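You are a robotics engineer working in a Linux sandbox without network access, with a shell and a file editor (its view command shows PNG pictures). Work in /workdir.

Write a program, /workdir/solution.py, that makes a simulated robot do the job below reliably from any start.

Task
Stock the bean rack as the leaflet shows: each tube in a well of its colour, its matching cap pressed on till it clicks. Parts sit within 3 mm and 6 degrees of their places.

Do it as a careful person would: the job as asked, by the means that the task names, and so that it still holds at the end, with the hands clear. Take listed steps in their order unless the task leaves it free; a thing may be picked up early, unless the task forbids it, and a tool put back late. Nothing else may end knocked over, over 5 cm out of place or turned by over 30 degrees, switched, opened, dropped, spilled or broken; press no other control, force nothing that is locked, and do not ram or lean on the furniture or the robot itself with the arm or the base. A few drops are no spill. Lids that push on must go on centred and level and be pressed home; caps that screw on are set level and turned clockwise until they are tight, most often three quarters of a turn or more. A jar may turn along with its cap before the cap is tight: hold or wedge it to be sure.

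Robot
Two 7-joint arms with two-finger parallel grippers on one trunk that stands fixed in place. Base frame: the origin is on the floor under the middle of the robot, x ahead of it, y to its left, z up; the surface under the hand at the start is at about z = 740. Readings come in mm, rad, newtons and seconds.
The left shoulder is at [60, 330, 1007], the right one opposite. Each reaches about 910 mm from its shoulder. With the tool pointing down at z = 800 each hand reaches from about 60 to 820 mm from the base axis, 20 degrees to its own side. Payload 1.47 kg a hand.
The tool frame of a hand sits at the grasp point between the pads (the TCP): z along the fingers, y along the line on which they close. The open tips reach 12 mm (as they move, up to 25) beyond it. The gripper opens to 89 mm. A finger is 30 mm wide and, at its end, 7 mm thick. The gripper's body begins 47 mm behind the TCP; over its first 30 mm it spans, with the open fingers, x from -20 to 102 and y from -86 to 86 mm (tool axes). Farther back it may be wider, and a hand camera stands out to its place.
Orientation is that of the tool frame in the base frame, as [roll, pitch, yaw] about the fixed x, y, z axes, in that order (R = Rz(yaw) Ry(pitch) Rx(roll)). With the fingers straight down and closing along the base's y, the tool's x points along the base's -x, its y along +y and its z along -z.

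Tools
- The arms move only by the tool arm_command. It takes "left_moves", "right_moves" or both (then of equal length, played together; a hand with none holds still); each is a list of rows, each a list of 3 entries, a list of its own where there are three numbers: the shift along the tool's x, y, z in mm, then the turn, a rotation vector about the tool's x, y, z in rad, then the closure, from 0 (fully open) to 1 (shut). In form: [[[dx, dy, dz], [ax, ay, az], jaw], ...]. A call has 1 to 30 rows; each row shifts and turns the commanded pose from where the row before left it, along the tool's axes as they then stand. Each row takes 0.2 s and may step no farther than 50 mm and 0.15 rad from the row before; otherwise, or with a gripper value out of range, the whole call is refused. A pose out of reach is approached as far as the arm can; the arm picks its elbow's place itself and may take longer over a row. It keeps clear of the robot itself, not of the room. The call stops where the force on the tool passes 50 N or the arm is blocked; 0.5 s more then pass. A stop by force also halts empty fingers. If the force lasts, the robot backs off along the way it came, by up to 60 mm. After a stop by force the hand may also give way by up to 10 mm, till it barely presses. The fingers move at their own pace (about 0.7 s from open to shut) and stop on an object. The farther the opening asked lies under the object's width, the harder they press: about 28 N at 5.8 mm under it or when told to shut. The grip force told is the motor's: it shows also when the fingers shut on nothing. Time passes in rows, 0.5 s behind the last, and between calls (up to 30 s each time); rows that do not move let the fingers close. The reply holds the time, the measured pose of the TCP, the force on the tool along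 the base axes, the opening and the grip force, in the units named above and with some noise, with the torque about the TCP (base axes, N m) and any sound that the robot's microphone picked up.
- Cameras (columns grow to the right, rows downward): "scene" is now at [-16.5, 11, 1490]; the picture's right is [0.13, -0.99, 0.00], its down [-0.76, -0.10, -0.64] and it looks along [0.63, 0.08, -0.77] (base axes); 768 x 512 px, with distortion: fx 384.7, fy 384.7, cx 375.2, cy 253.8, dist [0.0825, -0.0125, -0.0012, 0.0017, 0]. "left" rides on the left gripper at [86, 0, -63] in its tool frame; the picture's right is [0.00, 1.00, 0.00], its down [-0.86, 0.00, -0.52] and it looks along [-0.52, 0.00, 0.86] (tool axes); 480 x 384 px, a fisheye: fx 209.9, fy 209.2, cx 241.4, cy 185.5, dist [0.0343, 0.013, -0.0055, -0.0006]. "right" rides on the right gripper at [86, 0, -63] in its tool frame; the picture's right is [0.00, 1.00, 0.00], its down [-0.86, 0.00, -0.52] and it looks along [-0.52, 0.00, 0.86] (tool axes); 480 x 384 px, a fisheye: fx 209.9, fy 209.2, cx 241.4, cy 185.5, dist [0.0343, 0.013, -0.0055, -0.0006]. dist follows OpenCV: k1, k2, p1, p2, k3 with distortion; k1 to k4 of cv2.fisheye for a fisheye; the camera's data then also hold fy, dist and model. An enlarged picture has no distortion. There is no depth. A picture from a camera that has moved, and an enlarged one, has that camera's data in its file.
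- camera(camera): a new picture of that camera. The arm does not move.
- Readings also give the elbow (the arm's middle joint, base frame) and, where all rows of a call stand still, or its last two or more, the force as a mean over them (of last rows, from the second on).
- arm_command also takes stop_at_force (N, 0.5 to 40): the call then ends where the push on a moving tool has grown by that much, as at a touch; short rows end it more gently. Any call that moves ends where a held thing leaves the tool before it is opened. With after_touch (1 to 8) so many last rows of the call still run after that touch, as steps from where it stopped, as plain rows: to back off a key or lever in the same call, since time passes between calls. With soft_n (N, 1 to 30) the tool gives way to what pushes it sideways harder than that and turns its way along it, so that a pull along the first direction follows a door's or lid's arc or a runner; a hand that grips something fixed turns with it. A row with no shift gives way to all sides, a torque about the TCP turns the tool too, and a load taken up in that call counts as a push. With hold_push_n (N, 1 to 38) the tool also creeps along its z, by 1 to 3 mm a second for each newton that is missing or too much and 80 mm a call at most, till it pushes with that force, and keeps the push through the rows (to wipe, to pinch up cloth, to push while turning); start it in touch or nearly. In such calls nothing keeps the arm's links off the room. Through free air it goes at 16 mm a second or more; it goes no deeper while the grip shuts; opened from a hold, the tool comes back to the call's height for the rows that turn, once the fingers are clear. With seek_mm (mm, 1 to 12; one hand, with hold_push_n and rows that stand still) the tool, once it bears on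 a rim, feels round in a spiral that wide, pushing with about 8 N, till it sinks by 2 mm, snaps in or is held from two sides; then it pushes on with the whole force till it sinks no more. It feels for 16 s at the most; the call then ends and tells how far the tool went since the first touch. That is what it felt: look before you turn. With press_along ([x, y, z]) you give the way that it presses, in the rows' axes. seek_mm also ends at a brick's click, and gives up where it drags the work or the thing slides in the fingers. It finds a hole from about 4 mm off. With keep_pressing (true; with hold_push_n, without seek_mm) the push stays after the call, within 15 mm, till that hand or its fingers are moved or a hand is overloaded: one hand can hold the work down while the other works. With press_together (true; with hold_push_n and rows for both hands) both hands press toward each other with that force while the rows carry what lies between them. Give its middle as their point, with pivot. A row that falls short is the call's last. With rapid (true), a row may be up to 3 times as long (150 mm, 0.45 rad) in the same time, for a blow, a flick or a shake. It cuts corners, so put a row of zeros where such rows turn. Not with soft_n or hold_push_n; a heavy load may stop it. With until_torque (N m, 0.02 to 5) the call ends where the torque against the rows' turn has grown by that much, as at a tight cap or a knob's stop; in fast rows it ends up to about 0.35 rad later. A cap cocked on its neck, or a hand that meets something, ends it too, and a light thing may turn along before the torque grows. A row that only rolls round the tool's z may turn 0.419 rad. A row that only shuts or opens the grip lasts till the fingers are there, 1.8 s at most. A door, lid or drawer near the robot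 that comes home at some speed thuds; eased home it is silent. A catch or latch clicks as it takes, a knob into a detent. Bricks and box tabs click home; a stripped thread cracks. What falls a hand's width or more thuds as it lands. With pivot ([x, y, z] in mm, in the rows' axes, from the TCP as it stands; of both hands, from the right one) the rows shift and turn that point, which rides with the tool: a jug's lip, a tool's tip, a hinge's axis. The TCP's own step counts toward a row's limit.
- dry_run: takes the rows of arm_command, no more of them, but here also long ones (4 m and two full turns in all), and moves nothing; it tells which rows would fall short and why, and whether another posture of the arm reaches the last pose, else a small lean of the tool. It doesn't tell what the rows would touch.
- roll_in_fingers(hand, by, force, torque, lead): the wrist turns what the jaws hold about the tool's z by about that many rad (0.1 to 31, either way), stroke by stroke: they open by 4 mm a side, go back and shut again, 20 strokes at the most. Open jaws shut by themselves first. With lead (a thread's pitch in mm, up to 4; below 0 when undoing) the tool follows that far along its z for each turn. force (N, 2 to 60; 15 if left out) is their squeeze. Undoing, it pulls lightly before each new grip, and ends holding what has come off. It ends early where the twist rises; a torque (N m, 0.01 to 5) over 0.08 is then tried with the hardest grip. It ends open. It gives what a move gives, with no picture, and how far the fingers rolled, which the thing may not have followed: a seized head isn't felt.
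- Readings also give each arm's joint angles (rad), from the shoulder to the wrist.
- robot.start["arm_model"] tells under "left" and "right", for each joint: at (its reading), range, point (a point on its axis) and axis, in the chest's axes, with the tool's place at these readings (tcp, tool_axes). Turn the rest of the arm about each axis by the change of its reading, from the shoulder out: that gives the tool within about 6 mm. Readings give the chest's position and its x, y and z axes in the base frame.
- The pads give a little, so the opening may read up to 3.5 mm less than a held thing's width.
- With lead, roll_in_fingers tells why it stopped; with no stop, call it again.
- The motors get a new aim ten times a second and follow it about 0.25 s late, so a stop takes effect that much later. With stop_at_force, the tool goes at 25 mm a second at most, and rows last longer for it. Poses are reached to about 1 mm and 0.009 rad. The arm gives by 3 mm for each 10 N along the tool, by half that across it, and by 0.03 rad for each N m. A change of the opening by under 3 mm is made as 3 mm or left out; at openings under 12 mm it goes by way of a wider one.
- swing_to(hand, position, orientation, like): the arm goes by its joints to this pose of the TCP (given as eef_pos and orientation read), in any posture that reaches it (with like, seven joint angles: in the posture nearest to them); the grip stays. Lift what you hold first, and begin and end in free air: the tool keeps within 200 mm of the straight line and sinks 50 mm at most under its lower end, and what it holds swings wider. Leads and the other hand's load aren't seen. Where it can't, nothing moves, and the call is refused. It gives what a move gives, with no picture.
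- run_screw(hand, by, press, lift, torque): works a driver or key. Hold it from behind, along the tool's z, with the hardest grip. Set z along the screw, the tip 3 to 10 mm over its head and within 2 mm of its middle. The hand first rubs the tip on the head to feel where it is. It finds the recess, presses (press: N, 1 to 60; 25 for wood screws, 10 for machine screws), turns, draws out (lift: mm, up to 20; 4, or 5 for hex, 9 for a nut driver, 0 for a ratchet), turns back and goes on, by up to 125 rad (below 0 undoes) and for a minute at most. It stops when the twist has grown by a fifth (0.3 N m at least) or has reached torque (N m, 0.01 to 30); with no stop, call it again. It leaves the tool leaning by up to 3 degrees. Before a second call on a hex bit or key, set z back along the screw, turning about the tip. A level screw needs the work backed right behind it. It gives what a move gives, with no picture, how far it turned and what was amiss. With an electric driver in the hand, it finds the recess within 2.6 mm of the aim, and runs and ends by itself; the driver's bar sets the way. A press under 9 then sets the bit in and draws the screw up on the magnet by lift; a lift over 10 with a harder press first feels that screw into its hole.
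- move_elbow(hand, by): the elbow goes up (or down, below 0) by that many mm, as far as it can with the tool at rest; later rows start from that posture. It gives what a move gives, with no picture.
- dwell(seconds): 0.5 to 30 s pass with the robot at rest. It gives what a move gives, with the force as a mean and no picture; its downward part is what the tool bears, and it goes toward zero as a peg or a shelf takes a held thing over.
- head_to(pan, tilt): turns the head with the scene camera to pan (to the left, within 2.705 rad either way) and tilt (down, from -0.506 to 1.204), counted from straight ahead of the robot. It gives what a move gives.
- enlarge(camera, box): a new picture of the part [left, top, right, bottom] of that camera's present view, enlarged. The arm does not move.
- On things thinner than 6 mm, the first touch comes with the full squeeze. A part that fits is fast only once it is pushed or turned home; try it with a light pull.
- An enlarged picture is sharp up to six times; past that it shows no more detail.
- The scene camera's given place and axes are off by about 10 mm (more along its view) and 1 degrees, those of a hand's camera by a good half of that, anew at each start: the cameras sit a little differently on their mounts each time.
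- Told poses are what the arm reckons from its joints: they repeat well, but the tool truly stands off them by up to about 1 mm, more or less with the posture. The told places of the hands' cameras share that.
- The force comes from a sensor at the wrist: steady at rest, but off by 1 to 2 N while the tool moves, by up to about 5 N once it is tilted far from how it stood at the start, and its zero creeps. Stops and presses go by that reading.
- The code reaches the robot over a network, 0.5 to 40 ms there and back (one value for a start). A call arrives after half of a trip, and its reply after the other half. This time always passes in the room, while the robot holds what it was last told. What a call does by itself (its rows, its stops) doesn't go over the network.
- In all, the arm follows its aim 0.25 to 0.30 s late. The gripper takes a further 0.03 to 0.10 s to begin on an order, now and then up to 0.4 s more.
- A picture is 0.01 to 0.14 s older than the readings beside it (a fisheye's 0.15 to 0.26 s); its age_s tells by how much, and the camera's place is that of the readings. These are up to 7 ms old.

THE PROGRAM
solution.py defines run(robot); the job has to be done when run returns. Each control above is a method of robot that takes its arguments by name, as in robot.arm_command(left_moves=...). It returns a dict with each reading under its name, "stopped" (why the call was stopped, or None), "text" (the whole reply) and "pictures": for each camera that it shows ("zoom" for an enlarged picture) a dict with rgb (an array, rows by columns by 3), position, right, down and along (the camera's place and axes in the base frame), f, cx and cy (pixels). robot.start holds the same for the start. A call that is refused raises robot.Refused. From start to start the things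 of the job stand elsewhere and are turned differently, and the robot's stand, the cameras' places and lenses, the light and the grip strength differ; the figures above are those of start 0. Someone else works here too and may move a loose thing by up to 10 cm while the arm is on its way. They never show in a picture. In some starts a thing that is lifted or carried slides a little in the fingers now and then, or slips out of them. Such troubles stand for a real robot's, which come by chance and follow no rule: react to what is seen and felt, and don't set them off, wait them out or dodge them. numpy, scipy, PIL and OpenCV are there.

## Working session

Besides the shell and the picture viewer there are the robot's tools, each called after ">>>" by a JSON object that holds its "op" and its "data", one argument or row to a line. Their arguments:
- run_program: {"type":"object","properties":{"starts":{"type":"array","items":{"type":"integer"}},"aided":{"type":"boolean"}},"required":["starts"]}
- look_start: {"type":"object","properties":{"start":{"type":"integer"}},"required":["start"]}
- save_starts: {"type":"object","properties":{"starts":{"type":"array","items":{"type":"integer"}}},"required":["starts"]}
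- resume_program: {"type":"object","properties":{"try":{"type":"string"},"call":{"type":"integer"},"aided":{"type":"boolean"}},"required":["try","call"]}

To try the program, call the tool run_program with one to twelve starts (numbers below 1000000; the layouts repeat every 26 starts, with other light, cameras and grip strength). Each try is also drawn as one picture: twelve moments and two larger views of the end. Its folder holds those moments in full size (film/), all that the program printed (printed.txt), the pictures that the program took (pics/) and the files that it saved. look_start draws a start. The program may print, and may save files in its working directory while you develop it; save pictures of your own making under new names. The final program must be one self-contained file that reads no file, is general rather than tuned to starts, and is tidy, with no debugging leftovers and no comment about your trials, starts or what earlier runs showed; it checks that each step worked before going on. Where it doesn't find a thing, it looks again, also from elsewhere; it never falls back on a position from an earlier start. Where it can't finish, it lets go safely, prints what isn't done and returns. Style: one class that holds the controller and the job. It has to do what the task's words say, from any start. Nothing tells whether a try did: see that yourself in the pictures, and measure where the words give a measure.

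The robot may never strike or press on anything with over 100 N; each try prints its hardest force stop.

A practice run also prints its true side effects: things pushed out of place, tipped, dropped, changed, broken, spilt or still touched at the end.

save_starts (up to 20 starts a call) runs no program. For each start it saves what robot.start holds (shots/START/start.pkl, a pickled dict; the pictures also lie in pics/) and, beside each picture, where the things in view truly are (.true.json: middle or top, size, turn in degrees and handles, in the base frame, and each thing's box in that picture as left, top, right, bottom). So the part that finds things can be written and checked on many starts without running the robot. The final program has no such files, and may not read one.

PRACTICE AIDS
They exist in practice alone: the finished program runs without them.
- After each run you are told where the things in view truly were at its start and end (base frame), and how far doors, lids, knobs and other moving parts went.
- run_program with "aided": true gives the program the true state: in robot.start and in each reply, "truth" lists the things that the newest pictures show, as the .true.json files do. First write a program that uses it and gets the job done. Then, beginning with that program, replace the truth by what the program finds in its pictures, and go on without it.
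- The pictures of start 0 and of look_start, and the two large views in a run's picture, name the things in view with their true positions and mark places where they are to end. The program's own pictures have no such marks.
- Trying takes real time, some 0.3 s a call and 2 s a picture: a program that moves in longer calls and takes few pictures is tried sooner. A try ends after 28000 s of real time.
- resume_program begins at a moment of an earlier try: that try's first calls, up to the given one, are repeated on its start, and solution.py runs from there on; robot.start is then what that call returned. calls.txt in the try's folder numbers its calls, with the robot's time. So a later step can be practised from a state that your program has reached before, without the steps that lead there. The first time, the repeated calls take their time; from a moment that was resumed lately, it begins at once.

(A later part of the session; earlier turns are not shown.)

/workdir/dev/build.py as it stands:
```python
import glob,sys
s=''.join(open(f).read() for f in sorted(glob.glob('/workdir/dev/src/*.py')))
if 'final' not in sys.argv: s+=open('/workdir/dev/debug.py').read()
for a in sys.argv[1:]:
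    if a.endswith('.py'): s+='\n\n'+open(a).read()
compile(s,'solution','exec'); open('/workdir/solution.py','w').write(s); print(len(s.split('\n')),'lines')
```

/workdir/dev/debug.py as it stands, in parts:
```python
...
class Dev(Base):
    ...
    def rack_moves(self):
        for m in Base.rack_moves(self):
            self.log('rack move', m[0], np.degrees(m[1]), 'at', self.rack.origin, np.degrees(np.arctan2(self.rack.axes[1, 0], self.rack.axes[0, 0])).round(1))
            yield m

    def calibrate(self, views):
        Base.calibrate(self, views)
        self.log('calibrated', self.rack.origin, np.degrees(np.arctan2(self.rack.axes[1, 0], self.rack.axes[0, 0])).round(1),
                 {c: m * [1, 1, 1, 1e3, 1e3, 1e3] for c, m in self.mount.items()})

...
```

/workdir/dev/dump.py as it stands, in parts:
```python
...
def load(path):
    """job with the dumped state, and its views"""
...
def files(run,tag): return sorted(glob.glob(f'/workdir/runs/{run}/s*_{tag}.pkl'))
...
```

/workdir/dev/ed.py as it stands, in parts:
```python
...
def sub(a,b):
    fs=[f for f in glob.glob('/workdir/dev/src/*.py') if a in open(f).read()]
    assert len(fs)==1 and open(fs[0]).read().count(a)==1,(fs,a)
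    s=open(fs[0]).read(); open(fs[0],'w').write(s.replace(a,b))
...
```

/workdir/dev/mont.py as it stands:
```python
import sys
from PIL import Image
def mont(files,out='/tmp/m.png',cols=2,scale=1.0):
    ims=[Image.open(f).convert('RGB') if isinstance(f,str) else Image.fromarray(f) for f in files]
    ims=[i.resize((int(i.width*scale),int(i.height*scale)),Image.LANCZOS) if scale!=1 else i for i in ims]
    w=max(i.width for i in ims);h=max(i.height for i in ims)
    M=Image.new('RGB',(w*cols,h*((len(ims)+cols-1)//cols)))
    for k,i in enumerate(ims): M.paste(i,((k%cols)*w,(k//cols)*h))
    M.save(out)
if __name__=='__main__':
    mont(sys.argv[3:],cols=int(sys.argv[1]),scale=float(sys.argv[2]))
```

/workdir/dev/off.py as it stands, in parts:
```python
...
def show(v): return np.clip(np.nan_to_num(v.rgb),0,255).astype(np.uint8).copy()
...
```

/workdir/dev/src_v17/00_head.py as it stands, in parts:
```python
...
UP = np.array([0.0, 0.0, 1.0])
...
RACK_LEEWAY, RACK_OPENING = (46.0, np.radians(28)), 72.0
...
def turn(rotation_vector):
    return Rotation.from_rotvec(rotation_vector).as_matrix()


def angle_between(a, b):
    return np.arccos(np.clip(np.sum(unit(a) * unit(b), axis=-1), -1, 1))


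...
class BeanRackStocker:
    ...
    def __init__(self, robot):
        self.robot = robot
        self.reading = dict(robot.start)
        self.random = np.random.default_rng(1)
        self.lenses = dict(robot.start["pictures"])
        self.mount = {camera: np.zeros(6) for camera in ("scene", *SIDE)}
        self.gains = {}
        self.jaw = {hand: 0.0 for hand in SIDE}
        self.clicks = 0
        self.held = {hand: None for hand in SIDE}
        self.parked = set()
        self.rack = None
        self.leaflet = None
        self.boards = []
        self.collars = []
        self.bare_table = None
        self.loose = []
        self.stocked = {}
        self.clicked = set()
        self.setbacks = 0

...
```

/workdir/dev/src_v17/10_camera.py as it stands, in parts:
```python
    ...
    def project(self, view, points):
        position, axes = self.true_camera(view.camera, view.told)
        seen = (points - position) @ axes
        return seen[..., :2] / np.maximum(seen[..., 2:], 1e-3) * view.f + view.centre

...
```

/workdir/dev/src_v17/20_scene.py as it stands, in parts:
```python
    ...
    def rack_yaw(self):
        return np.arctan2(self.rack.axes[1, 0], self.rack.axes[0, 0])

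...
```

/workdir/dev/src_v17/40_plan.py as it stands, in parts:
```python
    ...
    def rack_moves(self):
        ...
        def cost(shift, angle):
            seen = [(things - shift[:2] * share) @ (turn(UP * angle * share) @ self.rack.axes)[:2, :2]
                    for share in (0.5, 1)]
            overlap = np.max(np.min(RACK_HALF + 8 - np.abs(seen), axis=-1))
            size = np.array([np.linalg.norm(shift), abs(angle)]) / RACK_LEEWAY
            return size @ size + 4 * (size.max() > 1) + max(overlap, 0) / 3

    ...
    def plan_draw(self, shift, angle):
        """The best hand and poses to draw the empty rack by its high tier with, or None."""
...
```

```bash
cd /workdir/dev && wc -c src/60_job.py; head -c 28000 src/60_job.py
```

```text
23139 src/60_job.py

    # ------------------------------------------------------------------ looking around

    def get_ready(self):
        """Find the rack and the leaflet, and calibrate all three cameras on the rack's rings."""
        for hand in SIDE:
            self.park(hand)
        self.call("head_to", pan=0.1 * self.random.normal() * min(self.setbacks, 1), tilt=HEAD_TILT)
        self.lenses["scene"] = self.call("camera", camera="scene")["pictures"]["scene"]
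        self.rack = self.leaflet = None
        self.find_rack(self.look("scene", WORK_AREA, (3, 2)))
        backdrop = self.look("scene", LEAFLET_AREA)
        self.find_leaflet(backdrop)
        middle = self.rack.origin + UP * LOW_TIER
        sightings = [self.rings_seen(self.look("scene", middle + circle(16) * 170))]
        for hand, side in SIDE.items():
            for x, y, z, yaw in CALIBRATION_VIEWS:
                view = self.look_from(hand, middle, [x, y * side, z], self.bearing(hand, middle) + yaw * side, 135)
                sightings.append(self.rings_seen(view))
        self.calibrate(list(filter(None, sightings)))
        self.find_leaflet(backdrop)

    def overview(self):
        """See the whole table with the scene camera: where the rack stands and where the table is bare."""
        for hand in SIDE:
            self.park(hand)
        view = self.look("scene", WORK_AREA, (3, 2))
        try:
            self.follow_rack(view, 0.5)
        except RuntimeError:
            self.find_rack(view)
        self.map_bare_table(self.look("scene", WORK_AREA * [0.6, 1, 1]))
        return view

    def survey(self):
        """Look over the table with empty hands, each half with the scene camera and twice with its hand's."""
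        overview = self.overview()
        if any(self.held.values()):
            self.empty_hands()
            overview = self.overview()
        halves = {hand: [] for hand in SIDE}
        for hand, side in SIDE.items():
            middle = self.rack.origin + [20, 290 * side, 30]
            for offset in np.array(SURVEY_VIEWS) * [1, side, 1]:
                yaw = 0.7 * self.bearing(hand, middle + offset)
                halves[hand].append(self.look_from(hand, middle, offset, yaw, 300))
        self.map_boards([overview, *halves["left"], *halves["right"]])
        for hand in SIDE:
            self.find_parts([overview, *halves.pop(hand)])
        self.seek_missing(overview)
        for cap in self.loose:
            if cap.kind == "cap" and abs(cap.axis[2]) > 0.99:
                self.collars = [collar for collar in self.collars if np.linalg.norm(collar - cap.base[:2]) > 34]

    def missing_seat(self):
        """The seat of a part that is neither stocked, held nor known to lie about, or None."""
        known = [self.name(part) for part in filter(None, [*self.loose, *self.stocked.values(), *self.held.values()])]
        for kind, well in SEATS:
            seat = Record(kind=kind, colour=self.rack.colours.get(well))
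            if self.name(seat) not in known:
                return seat
            known.remove(self.name(seat))
        return None

    def seek_missing(self, overview):
        """Look closely where the overview shows the look of a missing part, and then round the rack."""
        visited = []
        while (seat := self.missing_seat()) and len(visited) < 4:
            look = seat.colour or {"mister": "amber", "funnel": "grey"}[seat.kind]
            explained = self.covered(overview, [self.hull_points(part, 3) for part in self.loose])
            blobs = self.blobs(overview, (self.free_cue(overview, look) > 0) & ~explained)
            behind = self.on_rack(circle(6) * (RACK_HALF[0], RACK_HALF[1] + 40, 0) + UP * 20)
            beside = self.rack.origin + self.random.normal(size=(2, 3)) * [90, 250, 0] + UP * 20
            spots = [*self.at_height(overview, blobs, TABLE_Z + 20), *self.random.permutation([*behind, *beside])]
            spots = [spot for spot in spots if all(np.linalg.norm(spot - other) > 70 for other in visited)]
            spot = next(filter(self.over_table, spots), behind[0])
            visited.append(spot)
            self.find_parts([overview, *self.look_closely("left" if spot[1] > 0 else "right", spot)])

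    def look_closely(self, hand, target, part=None):
        """Two near views of a place, from either side of the way to the hand's shoulder."""
        yaw = self.bearing(hand, target)
        offsets = [turn(UP * (yaw + side)) @ [-150, 0, 235] for side in (-1, 1)]
        return [self.look_from(hand, target, offset, yaw, 125, part) for offset in offsets]

    def look_at_well(self, hand, well, points):
        """A view of the points and of the rings round a well, from where the hand is."""
        return self.look(hand, np.vstack([points, self.on_rack(WELLS[well] + circle(12) * 85)]), (2, 2))

    def inspect(self, hand, part):
        """Measure a loose part and its neighbours from near by."""
        place = self.mark_middle(part)
        self.find_parts(self.look_closely(hand, place, part))
        for other in self.loose:
            if self.name(other) == self.name(part) and np.linalg.norm(self.mark_middle(other) - place) < 25:
                return other
        raise RuntimeError(f"the {self.name(part)} is no longer where it was")

    def measure_held(self, hand, view):
        """Measure how the part sits in the fingers. Returns whether it has slid."""
        (position, axes), expected = self.pose(hand), self.held_part(hand)
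        snug, loose = [2, 0.6, 2, 0.004, 0.012, 0.004], [8, 0.6, 8, 0.004, 0.2, 0.004]
        part = self.measure(expected, [view], snug, (3, 2, 1), axes)
        if part.shares[0] < 0.62 or np.linalg.norm(part.base - expected.base) > 2.2:
            views = [view, self.look("scene", self.hull_points(expected, 40))]
            pads, guesses = position + 10 * axes[:, 2], [self.measure(expected, views, snug, (3, 2, 1.5), axes)]
            for angle, sag in product(np.radians([0, -15, 15, -35, 35]), (0, 10)):
                twist = turn(axes[:, 1] * angle)
                guess = self.posed(expected, pads + twist @ (expected.base - pads) - UP * sag, twist @ expected.axis)
                guesses.append(self.measure(guess, views, loose, (9, 6, 4, 2, 1.5), axes))
            merits = [guess.shares @ [1, 0.5] - 0.7 * angle_between(guess.axis, expected.axis) for guess in guesses]
            best = guesses[np.argmax(merits) * (max(merits) > merits[0] + 0.08)]
            part = part if best is guesses[0] or best.shares[0] < 0.55 else best
        if part.shares[0] < 0.4:
            return False
        width = self.held[hand].width
        self.held[hand] = self.within(part, position, axes)
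        self.held[hand].width = width
        return np.linalg.norm(part.base - expected.base) > 3.5 or angle_between(part.axis, expected.axis) > 0.03

    def seen_at(self, seat, views):
        """The part as the views show it upright in its seat, or None if it is not there."""
        part = self.measure(seat, views, [2, 2, 1, 0.004, 0.004, 0.004], (4, 3, 2, 1.5))
        return part if part.shares.max() > 0.4 and np.linalg.norm(part.base - seat.base) < 4 else None

    # ------------------------------------------------------------------ handling

    def choose(self, seat):
        """Plan the next move towards filling a seat: of a part that belongs there, or of one that blocks it."""
        def awkwardness(part):
            cost = min(self.taking_cost(part, self.terrain(without=part)), 9)
            return cost + part.base[0] / 100 - 3 * part.axis[2] + 1.5 * self.setbacks * self.random.random()

        parts = sorted((part for part in self.loose if self.name(part) == self.name(seat)), key=awkwardness)
        if not parts:
            raise RuntimeError(f"no {self.name(seat)} in view")
        gaps = [min(self.distance_to(other, self.hull_points(part)).min() for part in parts) for other in self.loose]
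        blockers = [self.loose[index] for index in np.argsort(gaps)[len(parts):] if gaps[index] < 70]
        for part, goal in [(part, seat) for part in parts] + [(part, None) for part in blockers]:
            if plan := self.plan_push(part) or self.plan_move(part, goal):
                part = self.inspect(plan.hand, part)
                if plan := self.plan_push(part) or self.plan_move(part, goal):
                    return plan
                break
        raise RuntimeError(f"no room to take a {self.name(seat)}")

    def sight(self, hand, part, terrain):
        """A loose part as the hand's camera sees it from where it is, or as expected if it is hidden there."""
        view = self.look(hand, self.hull_points(part, 15))
        seen = self.measure(part, [view], [1.5, 1.5, 0.3, 0.002, 0.002, 0.01], (4, 3, 2, 1.5))
        edges = np.vstack([piece[0] for piece in self.outline(part, part.base, part.axis, self.eye(view))])
        missing = seen.shares[0] < 0.25 * self.in_plain_sight(view, edges).mean() - 0.05 * (1 + self.setbacks)
        if missing and not self.hidden(terrain, self.mark_middle(part), self.eye(view)[None])[0]:
            raise RuntimeError(f"the {self.name(part)} is no longer where it was")
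        return seen if seen.shares[0] > 0.45 else part

    def lower(self, hand, position, axes):
        """Go down gently to a pose. Returns whether nothing was in the way."""
        if self.steer(hand, position, axes, tolerance=0.8, step=3, stop_at_force=4):
            self.glide(hand, UP * 1.2)
        return self.pose(hand)[0][2] < position[2] + 3.7

    def take(self, plan):
        """Go down to a part, looking at it twice on the way, grip it and lift it."""
        hand, seen, terrain = plan.hand, plan.part, self.terrain(without=plan.part)
        self.travel(hand, plan.position + UP * plan.lift, plan.axes)
        self.open_to(hand, plan.grasp.width + FINGER_PLAY)
        for height in (22, 0):
            seen = self.sight(hand, seen, terrain)
            position = plan.position + self.mark_middle(seen) - self.mark_middle(plan.part)
            if height:
                self.steer(hand, position + UP * (plan.lift - 15), plan.axes, tolerance=1)
            if not self.lower(hand, position + UP * height, plan.axes):
                raise RuntimeError(f"the fingers met something on their way to the {self.name(seen)}")
        self.open_to(hand, 0)
        if abs(self.reading[hand + "_grip_width"] - plan.grasp.width) > 3.5:
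            self.open_to(hand, plan.grasp.width + FINGER_PLAY)
            raise RuntimeError(f"the fingers did not close on the {self.name(seen)}")
        held = self.within(seen, *self.pose(hand))
        self.held[hand] = self.posed(held, held.base * [1, 0, 1], held.axis * [1, 0, 1])
        self.held[hand].width = plan.grasp.width
        self.loose = [other for other in self.loose if other is not plan.part]
        self.rise(hand)

    def push(self, plan):
        """Slide a lying part along the table with the shut fingers."""
        hand = plan.hand
        self.travel(hand, plan.position + UP * 60, plan.axes)
        self.open_to(hand, 0)
        self.steer(hand, plan.position + UP * 60, plan.axes, tolerance=1)
        if not self.lower(hand, plan.position, plan.axes):
            raise RuntimeError(f"the fingers met something on their way to the {self.name(plan.part)}")
        blocked = self.glide(hand, plan.shift, step=2, stop_at_force=6)
        self.glide(hand, -unit(plan.shift) * PUSH_GAP, step=4)
        self.loose = [plan.goal if other is plan.part else other for other in self.loose]
        plan.goal.support = 0.5
        self.rise(hand)
        if blocked:
            raise RuntimeError(f"the {self.name(plan.part)} does not slide")

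    def carry(self, hand, goal):
        """Bring the held part over its goal, allowing for any slide in the fingers. Returns how to put it."""
        for _ in range(3):
            put = self.plan_putting(hand, goal)
            if not put:
                break
            self.travel(hand, put.position + UP * put.lift, put.axes)
            if not self.measure_held(hand, self.look(hand, self.hull_points(self.held_part(hand), 12))):
                return put
        raise RuntimeError(f"the {self.name(goal)} cannot be put down as it is held")

    def let_go(self, hand):
        opening = self.reading[hand + "_grip_width"] + FINGER_PLAY
        self.held[hand] = None
        self.open_to(hand, opening)

    def set_down(self, hand, goal):
        axes = self.carry(hand, goal).axes
        point = self.held[hand].base
        touched = (self.steer(hand, goal.base + UP * 14, axes, point, tolerance=2, step=5, stop_at_force=4)
                   or self.glide(hand, -UP * 36, step=1.5, stop_at_force=3))
        if not touched or self.held_part(hand).base[2] > goal.base[2] + 25:
            raise RuntimeError("the table is not where it should be under the part")
        self.let_go(hand)
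        self.loose.append(goal)
        goal.support = 0.5
        self.rise(hand)

    def empty_hands(self):
        """Put what the hands hold on the bare table: standing, lying, or at a pinch as it hangs."""
        for hand in SIDE:
            if held := self.held[hand]:
                spots = self.table_spots(held)
                spots.append(self.laid(held, spots[0].base, FINGERS_DOWN @ held.axis))
                self.set_down(hand, next((spot for spot in spots if self.plan_putting(hand, spot)), spots[-1]))

    def draw_rack_near(self):
        """Slide the empty rack towards the robot if its last wells could not be filled where it stands."""
        for _ in range(3):
            for shift, angle in self.rack_moves():
                if not shift.any():
                    return
                if plan := self.plan_draw(shift, angle):
                    break
            else:
                return
            hand, (start, end), (axes, end_axes) = plan.hand, plan.positions, plan.axes
            self.travel(hand, start + UP * 60, axes)
            self.open_to(hand, RACK_OPENING)
            self.follow_rack(self.look(hand, self.rack_corners()))
            if not self.lower(hand, start, axes):
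                raise RuntimeError("the fingers met something on their way to the rack")
            self.open_to(hand, 0)
            self.glide(hand, end - start, end_axes, step=1.5, stop_at_force=25)
            self.open_to(hand, RACK_OPENING)
            self.glide(hand, UP * 50, step=10)
            self.survey()

    def aim(self, hand, kind, well):
        """The seat as the hand's camera sees it beside the part that is held over it; None if the part has slid."""
        view = self.look_at_well(hand, well, self.hull_points(self.held_part(hand), 5))
        if self.measure_held(hand, view):
            return None
        height = self.follow_rack(view)
        seat = self.seat(kind, well)
        seat.base[2] += height
        if kind == "cap":
            foot = seat.base - UP * (SHAPES["tube"].height - CAP_OVERLAP)
            tube = Record(kind="tube", colour=seat.colour, base=foot, axis=UP)
            seat.base += self.measure(tube, [view], [0.7, 0.7, 0.2, 1e-4, 1e-4, 1e-4], (2, 1.5, 1)).base - tube.base
        return seat

    def feel_in(self, hand, seat, put):
        """Tap the held part lightly at the likeliest places of the opening till it goes in."""
        depth = CAP_OVERLAP if seat.kind == "cap" else WELL_DEPTH
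        offsets = np.array([[x, y, 0] for x, y in product(np.arange(-4, 4.1, 0.25), repeat=2)])

        def chance(places):
            return 0.95 / (1 + np.exp((np.linalg.norm(offsets[:, :2] - places[..., None, :2], axis=-1) - 0.85) / 0.15))

        belief, chances, drift = (1 + np.sum(offsets ** 2, axis=1) / 3) ** -2.5, chance(offsets), np.zeros(3)
        for force in (2.5, 3.5, *[4.5] * 8):
            above = seat.base + offsets[np.argmax(chances @ belief)] + UP * (depth + 3.5)
            self.steer(hand, above - drift, put.axes, self.held[hand].base, tolerance=0.35, step=3)
            start = self.held_part(hand).base
            self.glide(hand, -UP * 9, step=0.7, stop_at_force=force)
            reached = self.held_part(hand).base
            if reached[2] < seat.base[2] + depth - 3.5:
                self.glide(hand, UP * (seat.base[2] + put.short - 1 - reached[2]), step=1.5, stop_at_force=4)
                return True
            belief = belief * (1 - chance(reached - seat.base))
            drift = 0.5 * drift + 0.5 * (reached - start) * [1, 1, 0]
            self.glide(hand, UP * 4)
        return False

    def put_in(self, hand, kind, well):
        """Put the held part in its seat and see that it sits there."""
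        for _ in range(4):
            put = self.carry(hand, self.seat(kind, well))
            self.follow_rack(self.look(hand, self.on_rack(WELLS[well] + circle(12) * 130)))
            above = self.seat(kind, well).base + UP * (WELL_DEPTH + 18)
            if self.steer(hand, above, put.axes, self.held[hand].base, tolerance=1, step=5, stop_at_force=4):
                raise RuntimeError(f"something is in the way of well {well}")
            if (seat := self.aim(hand, kind, well)) and self.feel_in(hand, seat, put):
                break
        else:
            raise RuntimeError(f"the {kind} does not go in at well {well}")
        self.let_go(hand)
        self.stocked[kind, well] = self.within(self.seat(kind, well), self.rack.origin, self.rack.axes)
        self.clicked.discard(well)
        self.rise(hand)
        self.confirm(hand, kind, well)

    def confirm(self, hand, kind, well, near=True):
        """See that a part sits in its seat: from where the hand is, if that is near, or from two other places."""
        seat, part = self.seat(kind, well), None
        if near:
            view = self.look_at_well(hand, well, self.hull_points(seat, 10))
            self.follow_rack(view)
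            part = self.seen_at(self.seat(kind, well), [view])
        part = part or self.seen_at(self.seat(kind, well), self.look_closely(hand, self.mark_middle(seat)))
        if not part:
            del self.stocked[kind, well]
            raise RuntimeError(f"the {self.name(seat)} is not in its seat")
        self.stocked[kind, well].base[:2] = self.within(part, self.rack.origin, self.rack.axes).base[:2]

    def press(self, well):
        """Press a cap home with the shut fingers' tips, harder and harder till it clicks."""
        cap = self.seat("cap", well)
        plan = self.plan_press(cap)
        hand = plan.hand
        self.travel(hand, plan.position + UP * plan.lift, plan.axes)
        self.open_to(hand, 0)
        seen = self.seen_at(cap, [self.look(hand, self.hull_points(cap, 15))])
        if not seen:
            self.confirm(hand, "cap", well)
            self.travel(hand, plan.position + UP * plan.lift, plan.axes)
        position = plan.position + ((seen or self.seat("cap", well)).base - cap.base) * [1, 1, 0]
        self.steer(hand, position, plan.axes, step=15)
        at_rest = self.call("dwell", seconds=0.5)[hand + "_ft_force"][2]
        self.glide(hand, -UP * (PRESS_GAP + 3), step=1.5)
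        shifts = []
        for _ in range(20):
            push = self.reading[hand + "_ft_force"][2] - at_rest
            if self.clicks or push > HARDEST_PRESS - 1.5:
                break
            shifts.append((position - self.pose(hand)[0]) * [0.9, 0.9, 0] - UP * min(3.5, 0.3 * (HARDEST_PRESS - push)))
            if self.glide(hand, shifts[-1]):
                break
        self.glide(hand, UP * 2 - sum(shifts, np.zeros(3)), step=6)
        self.rise(hand)
        if not self.clicks:
            raise RuntimeError(f"the {self.name(cap)} did not click")
        self.clicks = 0
        self.clicked.add(well)

    # ------------------------------------------------------------------ the job

    def done(self, kind, well):
        return (kind, well) in self.stocked and (kind != "cap" or well in self.clicked)

    def stock(self, kind, well):
        """Bring a part to its seat, by way of the table where that takes a new grip, and press a cap home."""
        for _ in range(8):
            seat = self.seat(kind, well)
            for part in self.loose:
                seated = np.linalg.norm(part.base - seat.base) < 5 and part.axis[2] > 0.995
                if seated and self.name(part) == self.name(seat):
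                    self.stocked[kind, well] = self.within(seat, self.rack.origin, self.rack.axes)
                    self.loose = [other for other in self.loose if other is not part]
            if (kind, well) in self.stocked:
                break
            plan = self.choose(seat)
            if not plan.grasp:
                self.push(plan)
                continue
            self.take(plan)
            self.clicks = 0
            if plan.goal is seat:
                self.put_in(plan.hand, kind, well)
            else:
                self.set_down(plan.hand, plan.goal)
        if kind == "cap" and (kind, well) in self.stocked and well not in self.clicked:
            self.press(well)
        if not self.done(kind, well):
            raise RuntimeError(f"no way to bring a {kind} to well {well}")

    def review(self):
        """See that the topmost part of every well is still in its seat."""
        for hand in SIDE:
            self.park(hand)
        views = [self.look("scene", self.rack.origin + UP * 60 + circle(16) * 190, (2, 2))]
        self.follow_rack(views[0])
        for kind, well in list(self.stocked):
            seat = self.seat(kind, well)
            if kind != "tube" and not self.seen_at(seat, views):
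                with suppress(RuntimeError):
                    self.confirm("left" if seat.base[1] > 0 else "right", kind, well, near=False)

    def withdraw(self):
        self.empty_hands()
        for hand in SIDE:
            self.park(hand)

    def persist(self, action, *arguments, look_again=True):
        """Try an action till it works, looking over the table anew after each setback."""
        for self.setbacks in range(TRIES):
            try:
                if self.setbacks and look_again:
                    self.survey()
                action(*arguments)
                return True
            except (RuntimeError, ValueError, cv2.error, self.robot.Refused) as trouble:
                print("Setback:", trouble)
        return False

    def run(self):
        if self.persist(self.get_ready, look_again=False) and self.persist(self.survey, look_again=False):
            self.persist(self.draw_rack_near)
            for _ in range(2):
                for kind, well in SEATS:
                    if not self.done(kind, well) and (kind != "cap" or self.done("tube", well)):
                        self.persist(self.stock, kind, well)
                self.persist(self.review)
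                if all(self.done(*seat) for seat in SEATS):
                    break
        self.persist(self.withdraw, look_again=False)
        undone = [f"{kind} at well {well}" for kind, well in SEATS if not self.done(kind, well)]
        print("Not done: " + ", ".join(undone) if undone else "The rack is stocked.")


def run(robot):
    BeanRackStocker(robot).run()
```

```bash
cd /workdir/runs/017_start55; sed -n 1,400p out.txt | awk '$1>=99 && $1<=195' | cut -c1-200 | head -70; sed -n 100,112p calls.txt | cut -c1-260
```

```text
  99   68.5 survey 16 + 0 boards 2 9 cpu 42 rss 381
  99   68.5 rack move [-30.  -0.  -0.] -18.0 at [687.4   10.87 740.  ] -2.4
 104  105.6     rack left [ 0.59 -0.37] h 0.76 [0.99]
 108  118.2     draw_rack_near [670.1  41.1 793.6] [4.0, 0.8, 0.2] False
 110  120.9     draw_rack_near [667.   37.2 844.4] [0.1, -0.2, 0.0] False
 146  145.4 survey 16 + 0 boards 2 9 cpu 75 rss 405
 146  145.4 rack move [-13.16   7.19  -0.  ] -18.0 at [664.58  13.93 740.  ] -15.7
 151  182.8     rack left [ 0.63 -0.29] h 0.73 [0.99]
 155  193.3     draw_rack_near [667.7  45.5 792.3] [1.6, -0.8, 0.3] False
 157  196.0     draw_rack_near [667.2  43.9 844.2] [0.1, -0.4, 0.3] False
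 193  222.4 survey 16 + 0 boards 2 9 cpu 107 rss 405
 193  222.4 rack move [0. 0. 0.] 0.0 at [657.89  19.55 740.  ] -24.7
 193  222.4 ===== tube 0 try 0 cpu 108 rss 405
100 100.3 s swing_to
101 103.6 s swing_to
102 104.6 s arm_command
103 105.6 s dwell
104 105.6 s enlarge
105 112.2 s arm_command
106 112.9 s arm_command
107 114.7 s arm_command
108 118.2 s arm_command
109 119.2 s arm_command
110 120.9 s arm_command
111 122.4 s arm_command
112 124.7 s swing_to
```

```bash
cd /workdir/dev; cat dump.py off.py | head -90; cat debug.py | head -170
```

```text
from off import *
import os
def load(path):
    """job with the dumped state, and its views"""
    s=int(os.path.dirname(path).split('start')[-1])
    st=s if os.path.exists(f'/workdir/shots/{s}/start.pkl') else s%26
    J=job(st if os.path.exists(f'/workdir/shots/{st}/start.pkl') else 0)
    state,views=pickle.load(open(path,'rb'))
    J.__dict__.update(state)
    if J.bare_table is None:
        fs=[f for f in sorted(glob.glob(os.path.dirname(path)+'/s*_survey.pkl')) if f<=path]
        if fs: J.bare_table=pickle.load(open(fs[-1],'rb'))[0]['bare_table']
    V=[]
    for v in views:
        rgb=cv2.imdecode(v['rgb'],1).astype(np.float32)/0.7
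        rgb[(rgb==0).all(axis=2)&(cv2.erode((rgb.sum(axis=2)==0).astype(np.uint8),np.ones((3,3)))>0)]=np.nan
        V.append(Record(**dict(v,rgb=rgb,maps={})))
    return J,V
def files(run,tag): return sorted(glob.glob(f'/workdir/runs/{run}/s*_{tag}.pkl'))
def crop(J,v,im,pts,size=420):
    p=J.project(v,pts); lo=np.maximum(p.min(0),0).astype(int); hi=np.maximum(p.max(0),lo+10).astype(int)
    c=im[lo[1]:hi[1],lo[0]:hi[0]]
    if min(c.shape[:2])<4: return np.zeros((size,size,3),np.uint8)
    k=size/max(c.shape[:2]); return cv2.resize(c,None,fx=k,fy=k,interpolation=cv2.INTER_AREA if k<1 else cv2.INTER_CUBIC)
import sys, glob, pickle, json, time; sys.path.insert(0,'/workdir/dev')
src=''.join(open(f).read() for f in sorted(glob.glob('/workdir/dev/src/*.py')))
exec(compile(src,'src','exec'))
open('/tmp/src.py','w').write(src)
np.set_printoptions(precision=2,suppress=True,linewidth=170)
from mont import mont
def job(start):
    r=Record(start=pickle.load(open(f'/workdir/shots/{start}/start.pkl','rb')),Refused=ValueError)
    return BeanRackStocker(r)
def truth(start):
    seen={}
    for c in ['scene','left','right']:
        for t in json.load(open(f'/workdir/shots/{start}/pics/000_{c}.true.json'))['things']: seen[(t['name'],tuple(t['centre']))]=t
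    return list(seen.values())
def undist(p):
    K=np.array([[p['f'],0,p['cx']],[0,p['fy'],p['cy']],[0,0,1]])
    return dict(p,rgb=cv2.undistort(p['rgb'],K,p['dist']))
def show(v): return np.clip(np.nan_to_num(v.rgb),0,255).astype(np.uint8).copy()
DOT=0
def draw(J,v,im,part,col=(0,255,255)):
    for u in J.project(v,np.vstack([q[0] for q in J.outline(part,part.base,part.axis,J.eye(v))]))[::2]:
        if np.abs(u).max()<5000: cv2.circle(im,(int(round(u[0])),int(round(u[1]))),DOT,col,-1)
    a,b=J.project(v,np.array([part.base,part.base+part.axis*SHAPES[part.kind].height])).clip(-5000,5000).round().astype(int)
    cv2.line(im,tuple(a),tuple(b),col,1); cv2.circle(im,tuple(b),2,col,-1)


# ======================================================================== development only
import sys, time, pickle, traceback, os, resource
np.set_printoptions(precision=2, suppress=True, linewidth=170)
TRUE_KIND = {'bean tube': 'tube', 'tube cap': 'cap', 'bean mister': 'mister', 'dosing funnel': 'funnel'}
Base = BeanRackStocker


class Dev(Base):
    n = 0
    truth = []
    recent = []

    def log(self, *a):
        print('%4d %6.1f' % (self.n, self.reading['t']), *a)

    def call(self, control, **arguments):
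        r = Base.call(self, control, **arguments)
        self.n += 1
        if r.get('truth') and r.get('pictures'):
            self.truth = r['truth']
        extra = [l for l in r['text'].split('\n') if l.startswith('heard')]
        if extra or (r['stopped'] and 'as much as was asked' not in r['stopped']):
            self.log('   !', control, r['stopped'], extra)
        return r

    def brief(self, p):
        s = '%s %s t%.1f' % (self.name(p), p.base.round(1), np.degrees(angle_between(p.axis, UP)))
        if hasattr(p, 'shares'):
            s += ' sh%s' % p.shares
        c = p.base + p.axis * SHAPES[p.kind].height / 2
        ts = [t for t in self.truth if TRUE_KIND.get(t['name']) == p.kind and np.linalg.norm(c - t['centre']) < 20]
        if ts:
            s += ' err%s tt%s' % ((c - ts[0]['centre']).round(1), ts[0]['tilt'])
        return s

    def look(self, *a, **k):
        v = Base.look(self, *a, **k)
        v.n = self.n
        self.recent = self.recent[-3:] + [Record(camera=v.camera, told=v.told, f=v.f, centre=v.centre, n=v.n, maps={},
                                                 rgb=np.nan_to_num(v.rgb * 0.7).clip(0, 255).astype(np.uint8))]
        return v

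    def dump(self, tag, last=1):
        state = {k: getattr(self, k) for k in 'rack leaflet boards collars loose mount held stocked clicked gains jaw parked setbacks'.split()}
        state['reading'] = {k: v for k, v in self.reading.items() if k not in ('pictures', 'arm_model')}
        if tag in ('survey', 'fail'):
            state['bare_table'] = self.bare_table
        views = [dict(v.__dict__, rgb=cv2.imencode('.png', v.rgb)[1]) for v in self.recent[len(self.recent) - last:]]
        pickle.dump((state, views), open('s%04d_%s.pkl' % (self.n, tag), 'wb'))

    def overview(self):
        v = Base.overview(self)
        self.dump('overview', 2)
        return v

    def rack_moves(self):
        for m in Base.rack_moves(self):
            self.log('rack move', m[0], np.degrees(m[1]), 'at', self.rack.origin, np.degrees(np.arctan2(self.rack.axes[1, 0], self.rack.axes[0, 0])).round(1))
            yield m

    def calibrate(self, views):
        Base.calibrate(self, views)
        self.log('calibrated', self.rack.origin, np.degrees(np.arctan2(self.rack.axes[1, 0], self.rack.axes[0, 0])).round(1),
                 {c: m * [1, 1, 1, 1e3, 1e3, 1e3] for c, m in self.mount.items()})

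    def survey(self):
        Base.survey(self)
        self.log('survey', len(self.loose), '+', len(self.stocked), 'boards', len(self.boards), len(self.collars), 'cpu %.0f rss %d' % (time.process_time(), resource.getrusage(resource.RUSAGE_SELF).ru_maxrss / 1024))
        if not self.stocked:
            for p in self.loose:
                print('      ', self.brief(p))
        self.dump('survey', 4)

    def stock(self, kind, well):
        self.log('=====', kind, well, 'try', self.setbacks, 'cpu %.0f rss %d' % (time.process_time(), resource.getrusage(resource.RUSAGE_SELF).ru_maxrss / 1024))
        try:
            Base.stock(self, kind, well)
        except Exception as e:
            self.log('FAIL', kind, well, e)
            if not isinstance(e, RuntimeError):
                traceback.print_exc(file=sys.stdout)
            self.dump('fail', 4)
            raise

    def inspect(self, hand, part):
        self.dump('preinspect', 0)
        p = Base.inspect(self, hand, part)
        self.dump('inspect', 2)
        self.log('inspect', hand, self.brief(p), 'moved', (p.base - part.base).round(1), len(self.loose))
        return p

    def take(self, plan):
        g = plan.grasp
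        self.log('take', plan.hand, 'cost %.1f lean %.0f tilt %.0f lift %.0f' % (plan.cost, np.degrees(np.arctan2(g.axis[0], -g.axis[2])),
                 np.degrees(angle_between(plan.axes[:, 2], -UP)), plan.lift), 'base', g.base.round(1), '->', plan.goal.base.round(), plan.goal.axis)
        Base.take(self, plan)
        self.log('   held', self.held[plan.hand].base, 'w', self.reading[plan.hand + '_grip_width'])

    def push(self, plan):
        self.log('push', plan.hand, self.brief(plan.part), 'cost %.1f' % plan.cost, plan.position, plan.shift)
        Base.push(self, plan)

    def measure(self, part, views, slack, reaches, slack_axes=np.eye(3)):
        p = Base.measure(self, part, views, slack, reaches, slack_axes)
        who = sys._getframe(1).f_code.co_name
        if who in ('sight', 'aim', 'seen_at', 'measure_held') and slack[0] < 5:
            R = self.pose(views[0].camera)[1] if views[0].camera in SIDE else np.eye(3)
            self.log('   ', who, self.brief(p), 'dtool', (p.base - part.base) @ R, 'dang %.1f' % np.degrees(angle_between(p.axis, part.axis)))
            if who in ('sight', 'seen_at'):
                self.dump(who, len(views))
        return p

    def measure_held(self, hand, view):
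        self.dump('held')
        before = self.held_part(hand)
        slid = Base.measure_held(self, hand, view)
        if slid:
            self.dump('slid', 2)
            self.log('    SLID from', self.brief(before), 'to', self.brief(self.held_part(hand)))
        return slid

    def fit(self, *a, **k):
        self.last_fit = Base.fit(self, *a, **k)
        return self.last_fit

    def follow_rack(self, view, *a):
        o, self.last_fit = self.rack.origin, None
        h = Base.follow_rack(self, view, *a)
        self.log('    rack', view.camera, (self.rack.origin - o)[:2], 'h %.2f' % h, self.last_fit and self.last_fit[2])
        return h

    def feel_in(self, hand, seat, put):
        self.seat_now = seat
        return Base.feel_in(self, hand, seat, put)

    def glide(self, hand, shift, axes=None, step=45.0, **options):
        who = sys._getframe(1).f_code.co_name
        before = self.held[hand] and self.held_part(hand).base
        r = Base.glide(self, hand, shift, axes, step, **options)
        if who == 'feel_in' and options:
            R = self.pose(hand)[1]
            d = self.held_part(hand).base - self.seat_now.base
            x = unit(R[:, 0] * [1, 1, 0])
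            self.log('    tap', self.seat_now.kind, 'from', (before - self.seat_now.base)[:2], 'at', d, 'tool', np.array([d @ x, d @ np.cross(x, UP)]), bool(r),
                     self.reading[hand + '_ft_force'], self.reading[hand + '_ft_torque'])
        if who in ('press', 'set_down', 'draw_rack_near', 'push'):
            self.log('    ' + who, self.pose(hand)[0], self.reading[hand + '_ft_force'], bool(r))
        return r


def run(robot):
    sys.stdout = open('out.txt', 'w', buffering=1)
    job = Dev(robot)
    try:
        job.run()
    except Exception:
        traceback.print_exc(file=sys.stdout)
        job.dump('fail', 4)
    job.log('END cpu %.0f rss %d' % (time.process_time(), resource.getrusage(resource.RUSAGE_SELF).ru_maxrss / 1024))
```

```bash
cd /workdir/dev; cat ed.py; python3 - <<'E'
from ed import *
sub("""        self.rack = None
        self.leaflet = None
""","""        self.rack = None
        self.rack_home = None
        self.leaflet = None
""")
sub("""        self.calibrate(list(filter(None, sightings)))
""","""        self.calibrate(list(filter(None, sightings)))
        self.rack_home = Record(origin=self.rack.origin, along=self.rack.axes[:, 0])
""")
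sub("""            size = np.array([np.linalg.norm(shift), abs(angle)]) / RACK_LEEWAY
""","""            turned = angle_between(turn(UP * angle) @ self.rack.axes[:, 0], self.rack_home.along)
            size = np.array([np.linalg.norm(self.rack.origin + shift - self.rack_home.origin), turned]) / RACK_LEEWAY
""")
E
sed -i "s/'rack leaflet boards/'rack rack_home leaflet boards/" debug.py
cat > t31.py <<'E'
from dump import *
for run in ['017_start55','016_start21','016_start22','016_start23']:
    fs=files(run,'survey')[:3]
    J0,_=load(fs[0]); home=Record(origin=J0.rack.origin,along=J0.rack.axes[:,0])
    for f in fs:
        J,_=load(f); J.rack_home=home
        if J.stocked: continue
        t=time.time()
        for shift,angle in J.rack_moves():
            if not shift.any() or J.plan_draw(shift,angle): break
        print(run,f[-16:],'offset',J.rack.origin-home.origin,round(np.degrees(J.rack_yaw()-J0.rack_yaw()),1),'move',shift,np.degrees(angle),'%.0fs'%(time.time()-t))
E
python3 t31.py
```

```text
import glob
def sub(a,b):
    fs=[f for f in glob.glob('/workdir/dev/src/*.py') if a in open(f).read()]
    assert len(fs)==1 and open(fs[0]).read().count(a)==1,(fs,a)
    s=open(fs[0]).read(); open(fs[0],'w').write(s.replace(a,b))
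def method(name,text):
    """replace a whole method (with its decorator kept) by text"""
    import re
    fs=[f for f in glob.glob('/workdir/dev/src/*.py') if f'    def {name}(' in open(f).read()]
    assert len(fs)==1,(name,fs); s=open(fs[0]).read(); a=re.search(r'^    def %s\('%name,s,re.M).start()
    m=re.search(r'\n\n+(    def |    @|    # ---|def )',s[a:]); b=a+m.start()+1 if m else len(s)
    open(fs[0],'w').write(s[:a]+text.strip('\n')+'\n'+s[b:])
017_start55 s0099_survey.pkl offset [0. 0. 0.] 0.0 move [-30.  -0.  -0.] -18.0 1s
017_start55 s0146_survey.pkl offset [-22.82   3.06  -0.  ] -13.3 move [-26.33 -14.38  -0.  ] -9.0 2s
017_start55 s0193_survey.pkl offset [-29.5    8.68  -0.  ] -22.3 move [0. 0. 0.] 0.0 1s
016_start21 s0099_survey.pkl offset [0. 0. 0.] 0.0 move [-39.49 -21.57  -0.  ] -18.0 2s
016_start21 s0146_survey.pkl offset [-33.04 -18.43  -0.  ] -15.8 move [0. 0. 0.] 0.0 1s
016_start22 s0099_survey.pkl offset [0. 0. 0.] 0.0 move [-39.49 -21.57  -0.  ] 9.0 2s
016_start22 s0146_survey.pkl offset [-37.97 -18.99  -0.  ] 8.3 move [0. 0. 0.] 0.0 1s
016_start23 s0099_survey.pkl offset [0. 0. 0.] 0.0 move [-39.49 -21.57  -0.  ] -18.0 2s
016_start23 s0146_survey.pkl offset [-34.4  -17.38  -0.  ] -16.4 move [0. 0. 0.] 0.0 1s
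```

```bash
cd /workdir/dev; cat > t32.py <<'E'
from dump import *
ims=[]
for run in ['017_start24','017_start25','017_start58','017_start63','016_start19','016_start22']:
    J,V=load(files(run,'overview')[0]); v=V[0]
    c=J.leaflet.corners
    src=J.project(v,c[[2,3,1,0]]).astype(np.float32)
    dst=np.float32([[0,0],[640,0],[640,450],[0,450]])
    ims.append(cv2.warpPerspective(show(v),cv2.getPerspectiveTransform(src,dst),(640,450),flags=cv2.INTER_CUBIC))
mont(ims,cols=2)
E
python3 t32.py
```

```text
(no output)
```

View /tmp/m.png

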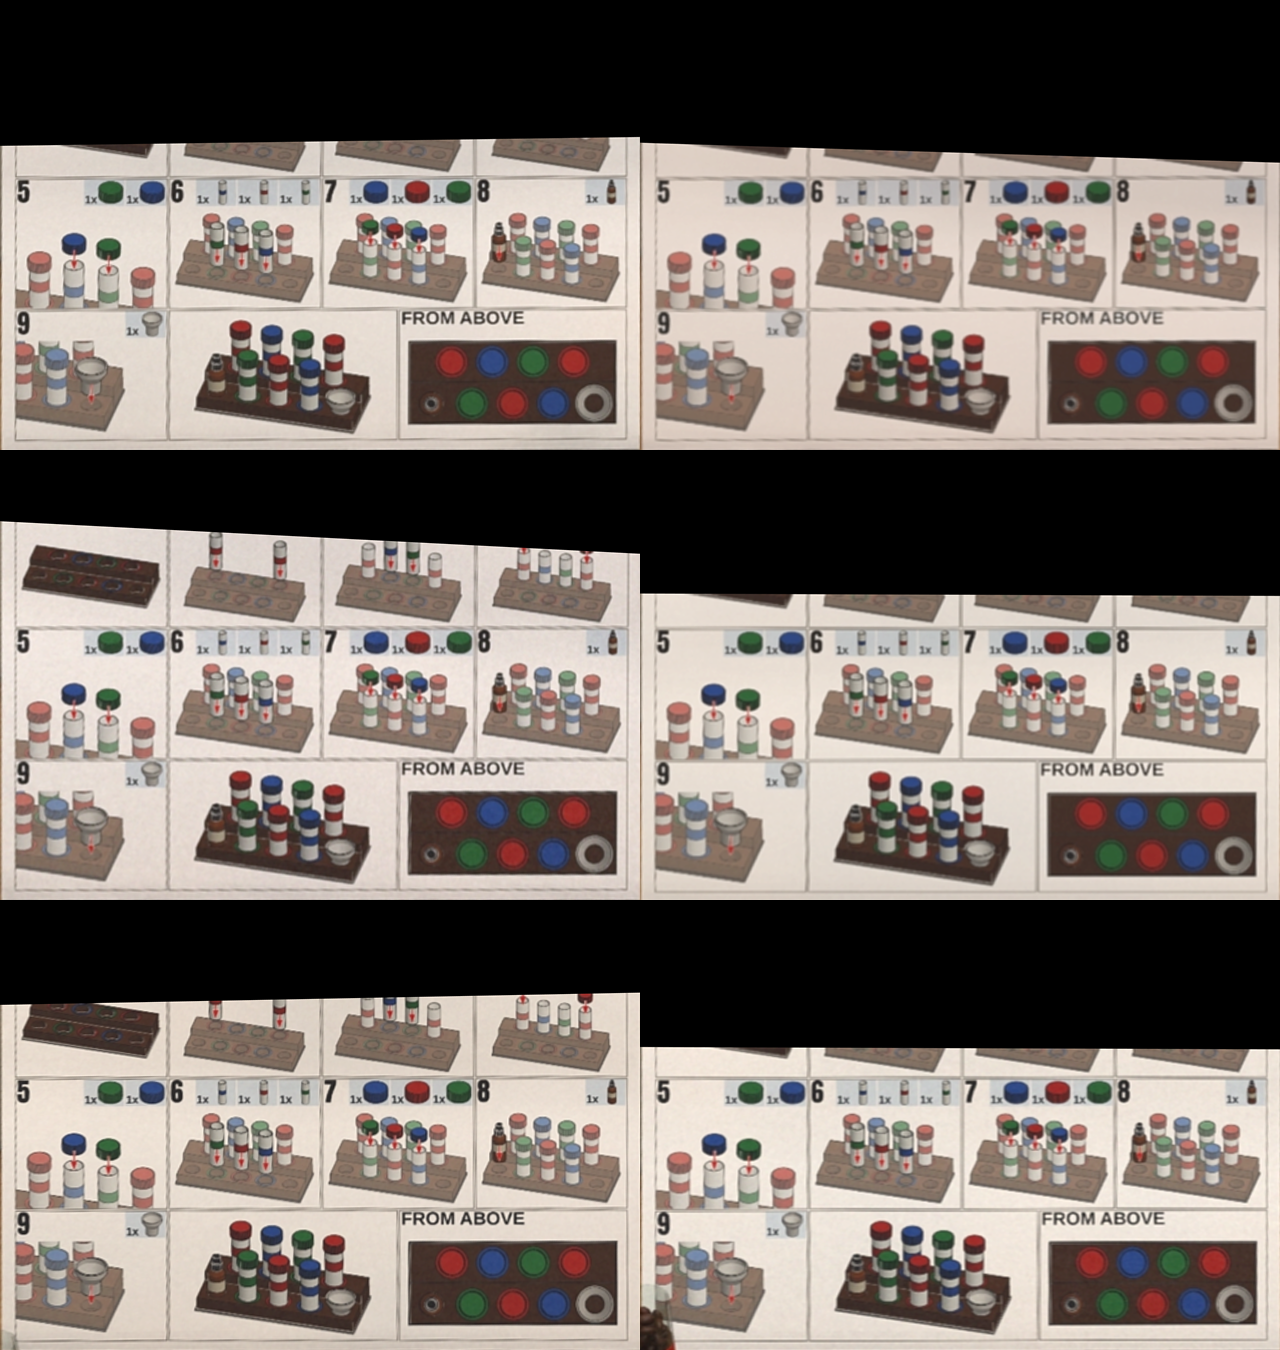

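```bash
cd /workdir/dev; python3 build.py final; python3 -m pyflakes /workdir/solution.py 2>&1 | head; awk 'length>120' /workdir/solution.py | wc -l; grep -n "open(\|pickle\|truth" /workdir/solution.py; python3 -c "import sys; sys.path.insert(0,'/workdir'); import solution"; cp /workdir/solution.py /workdir/dev/final_v18.py
```

```text
1841 lines
python3.13: No module named pyflakes
0
```

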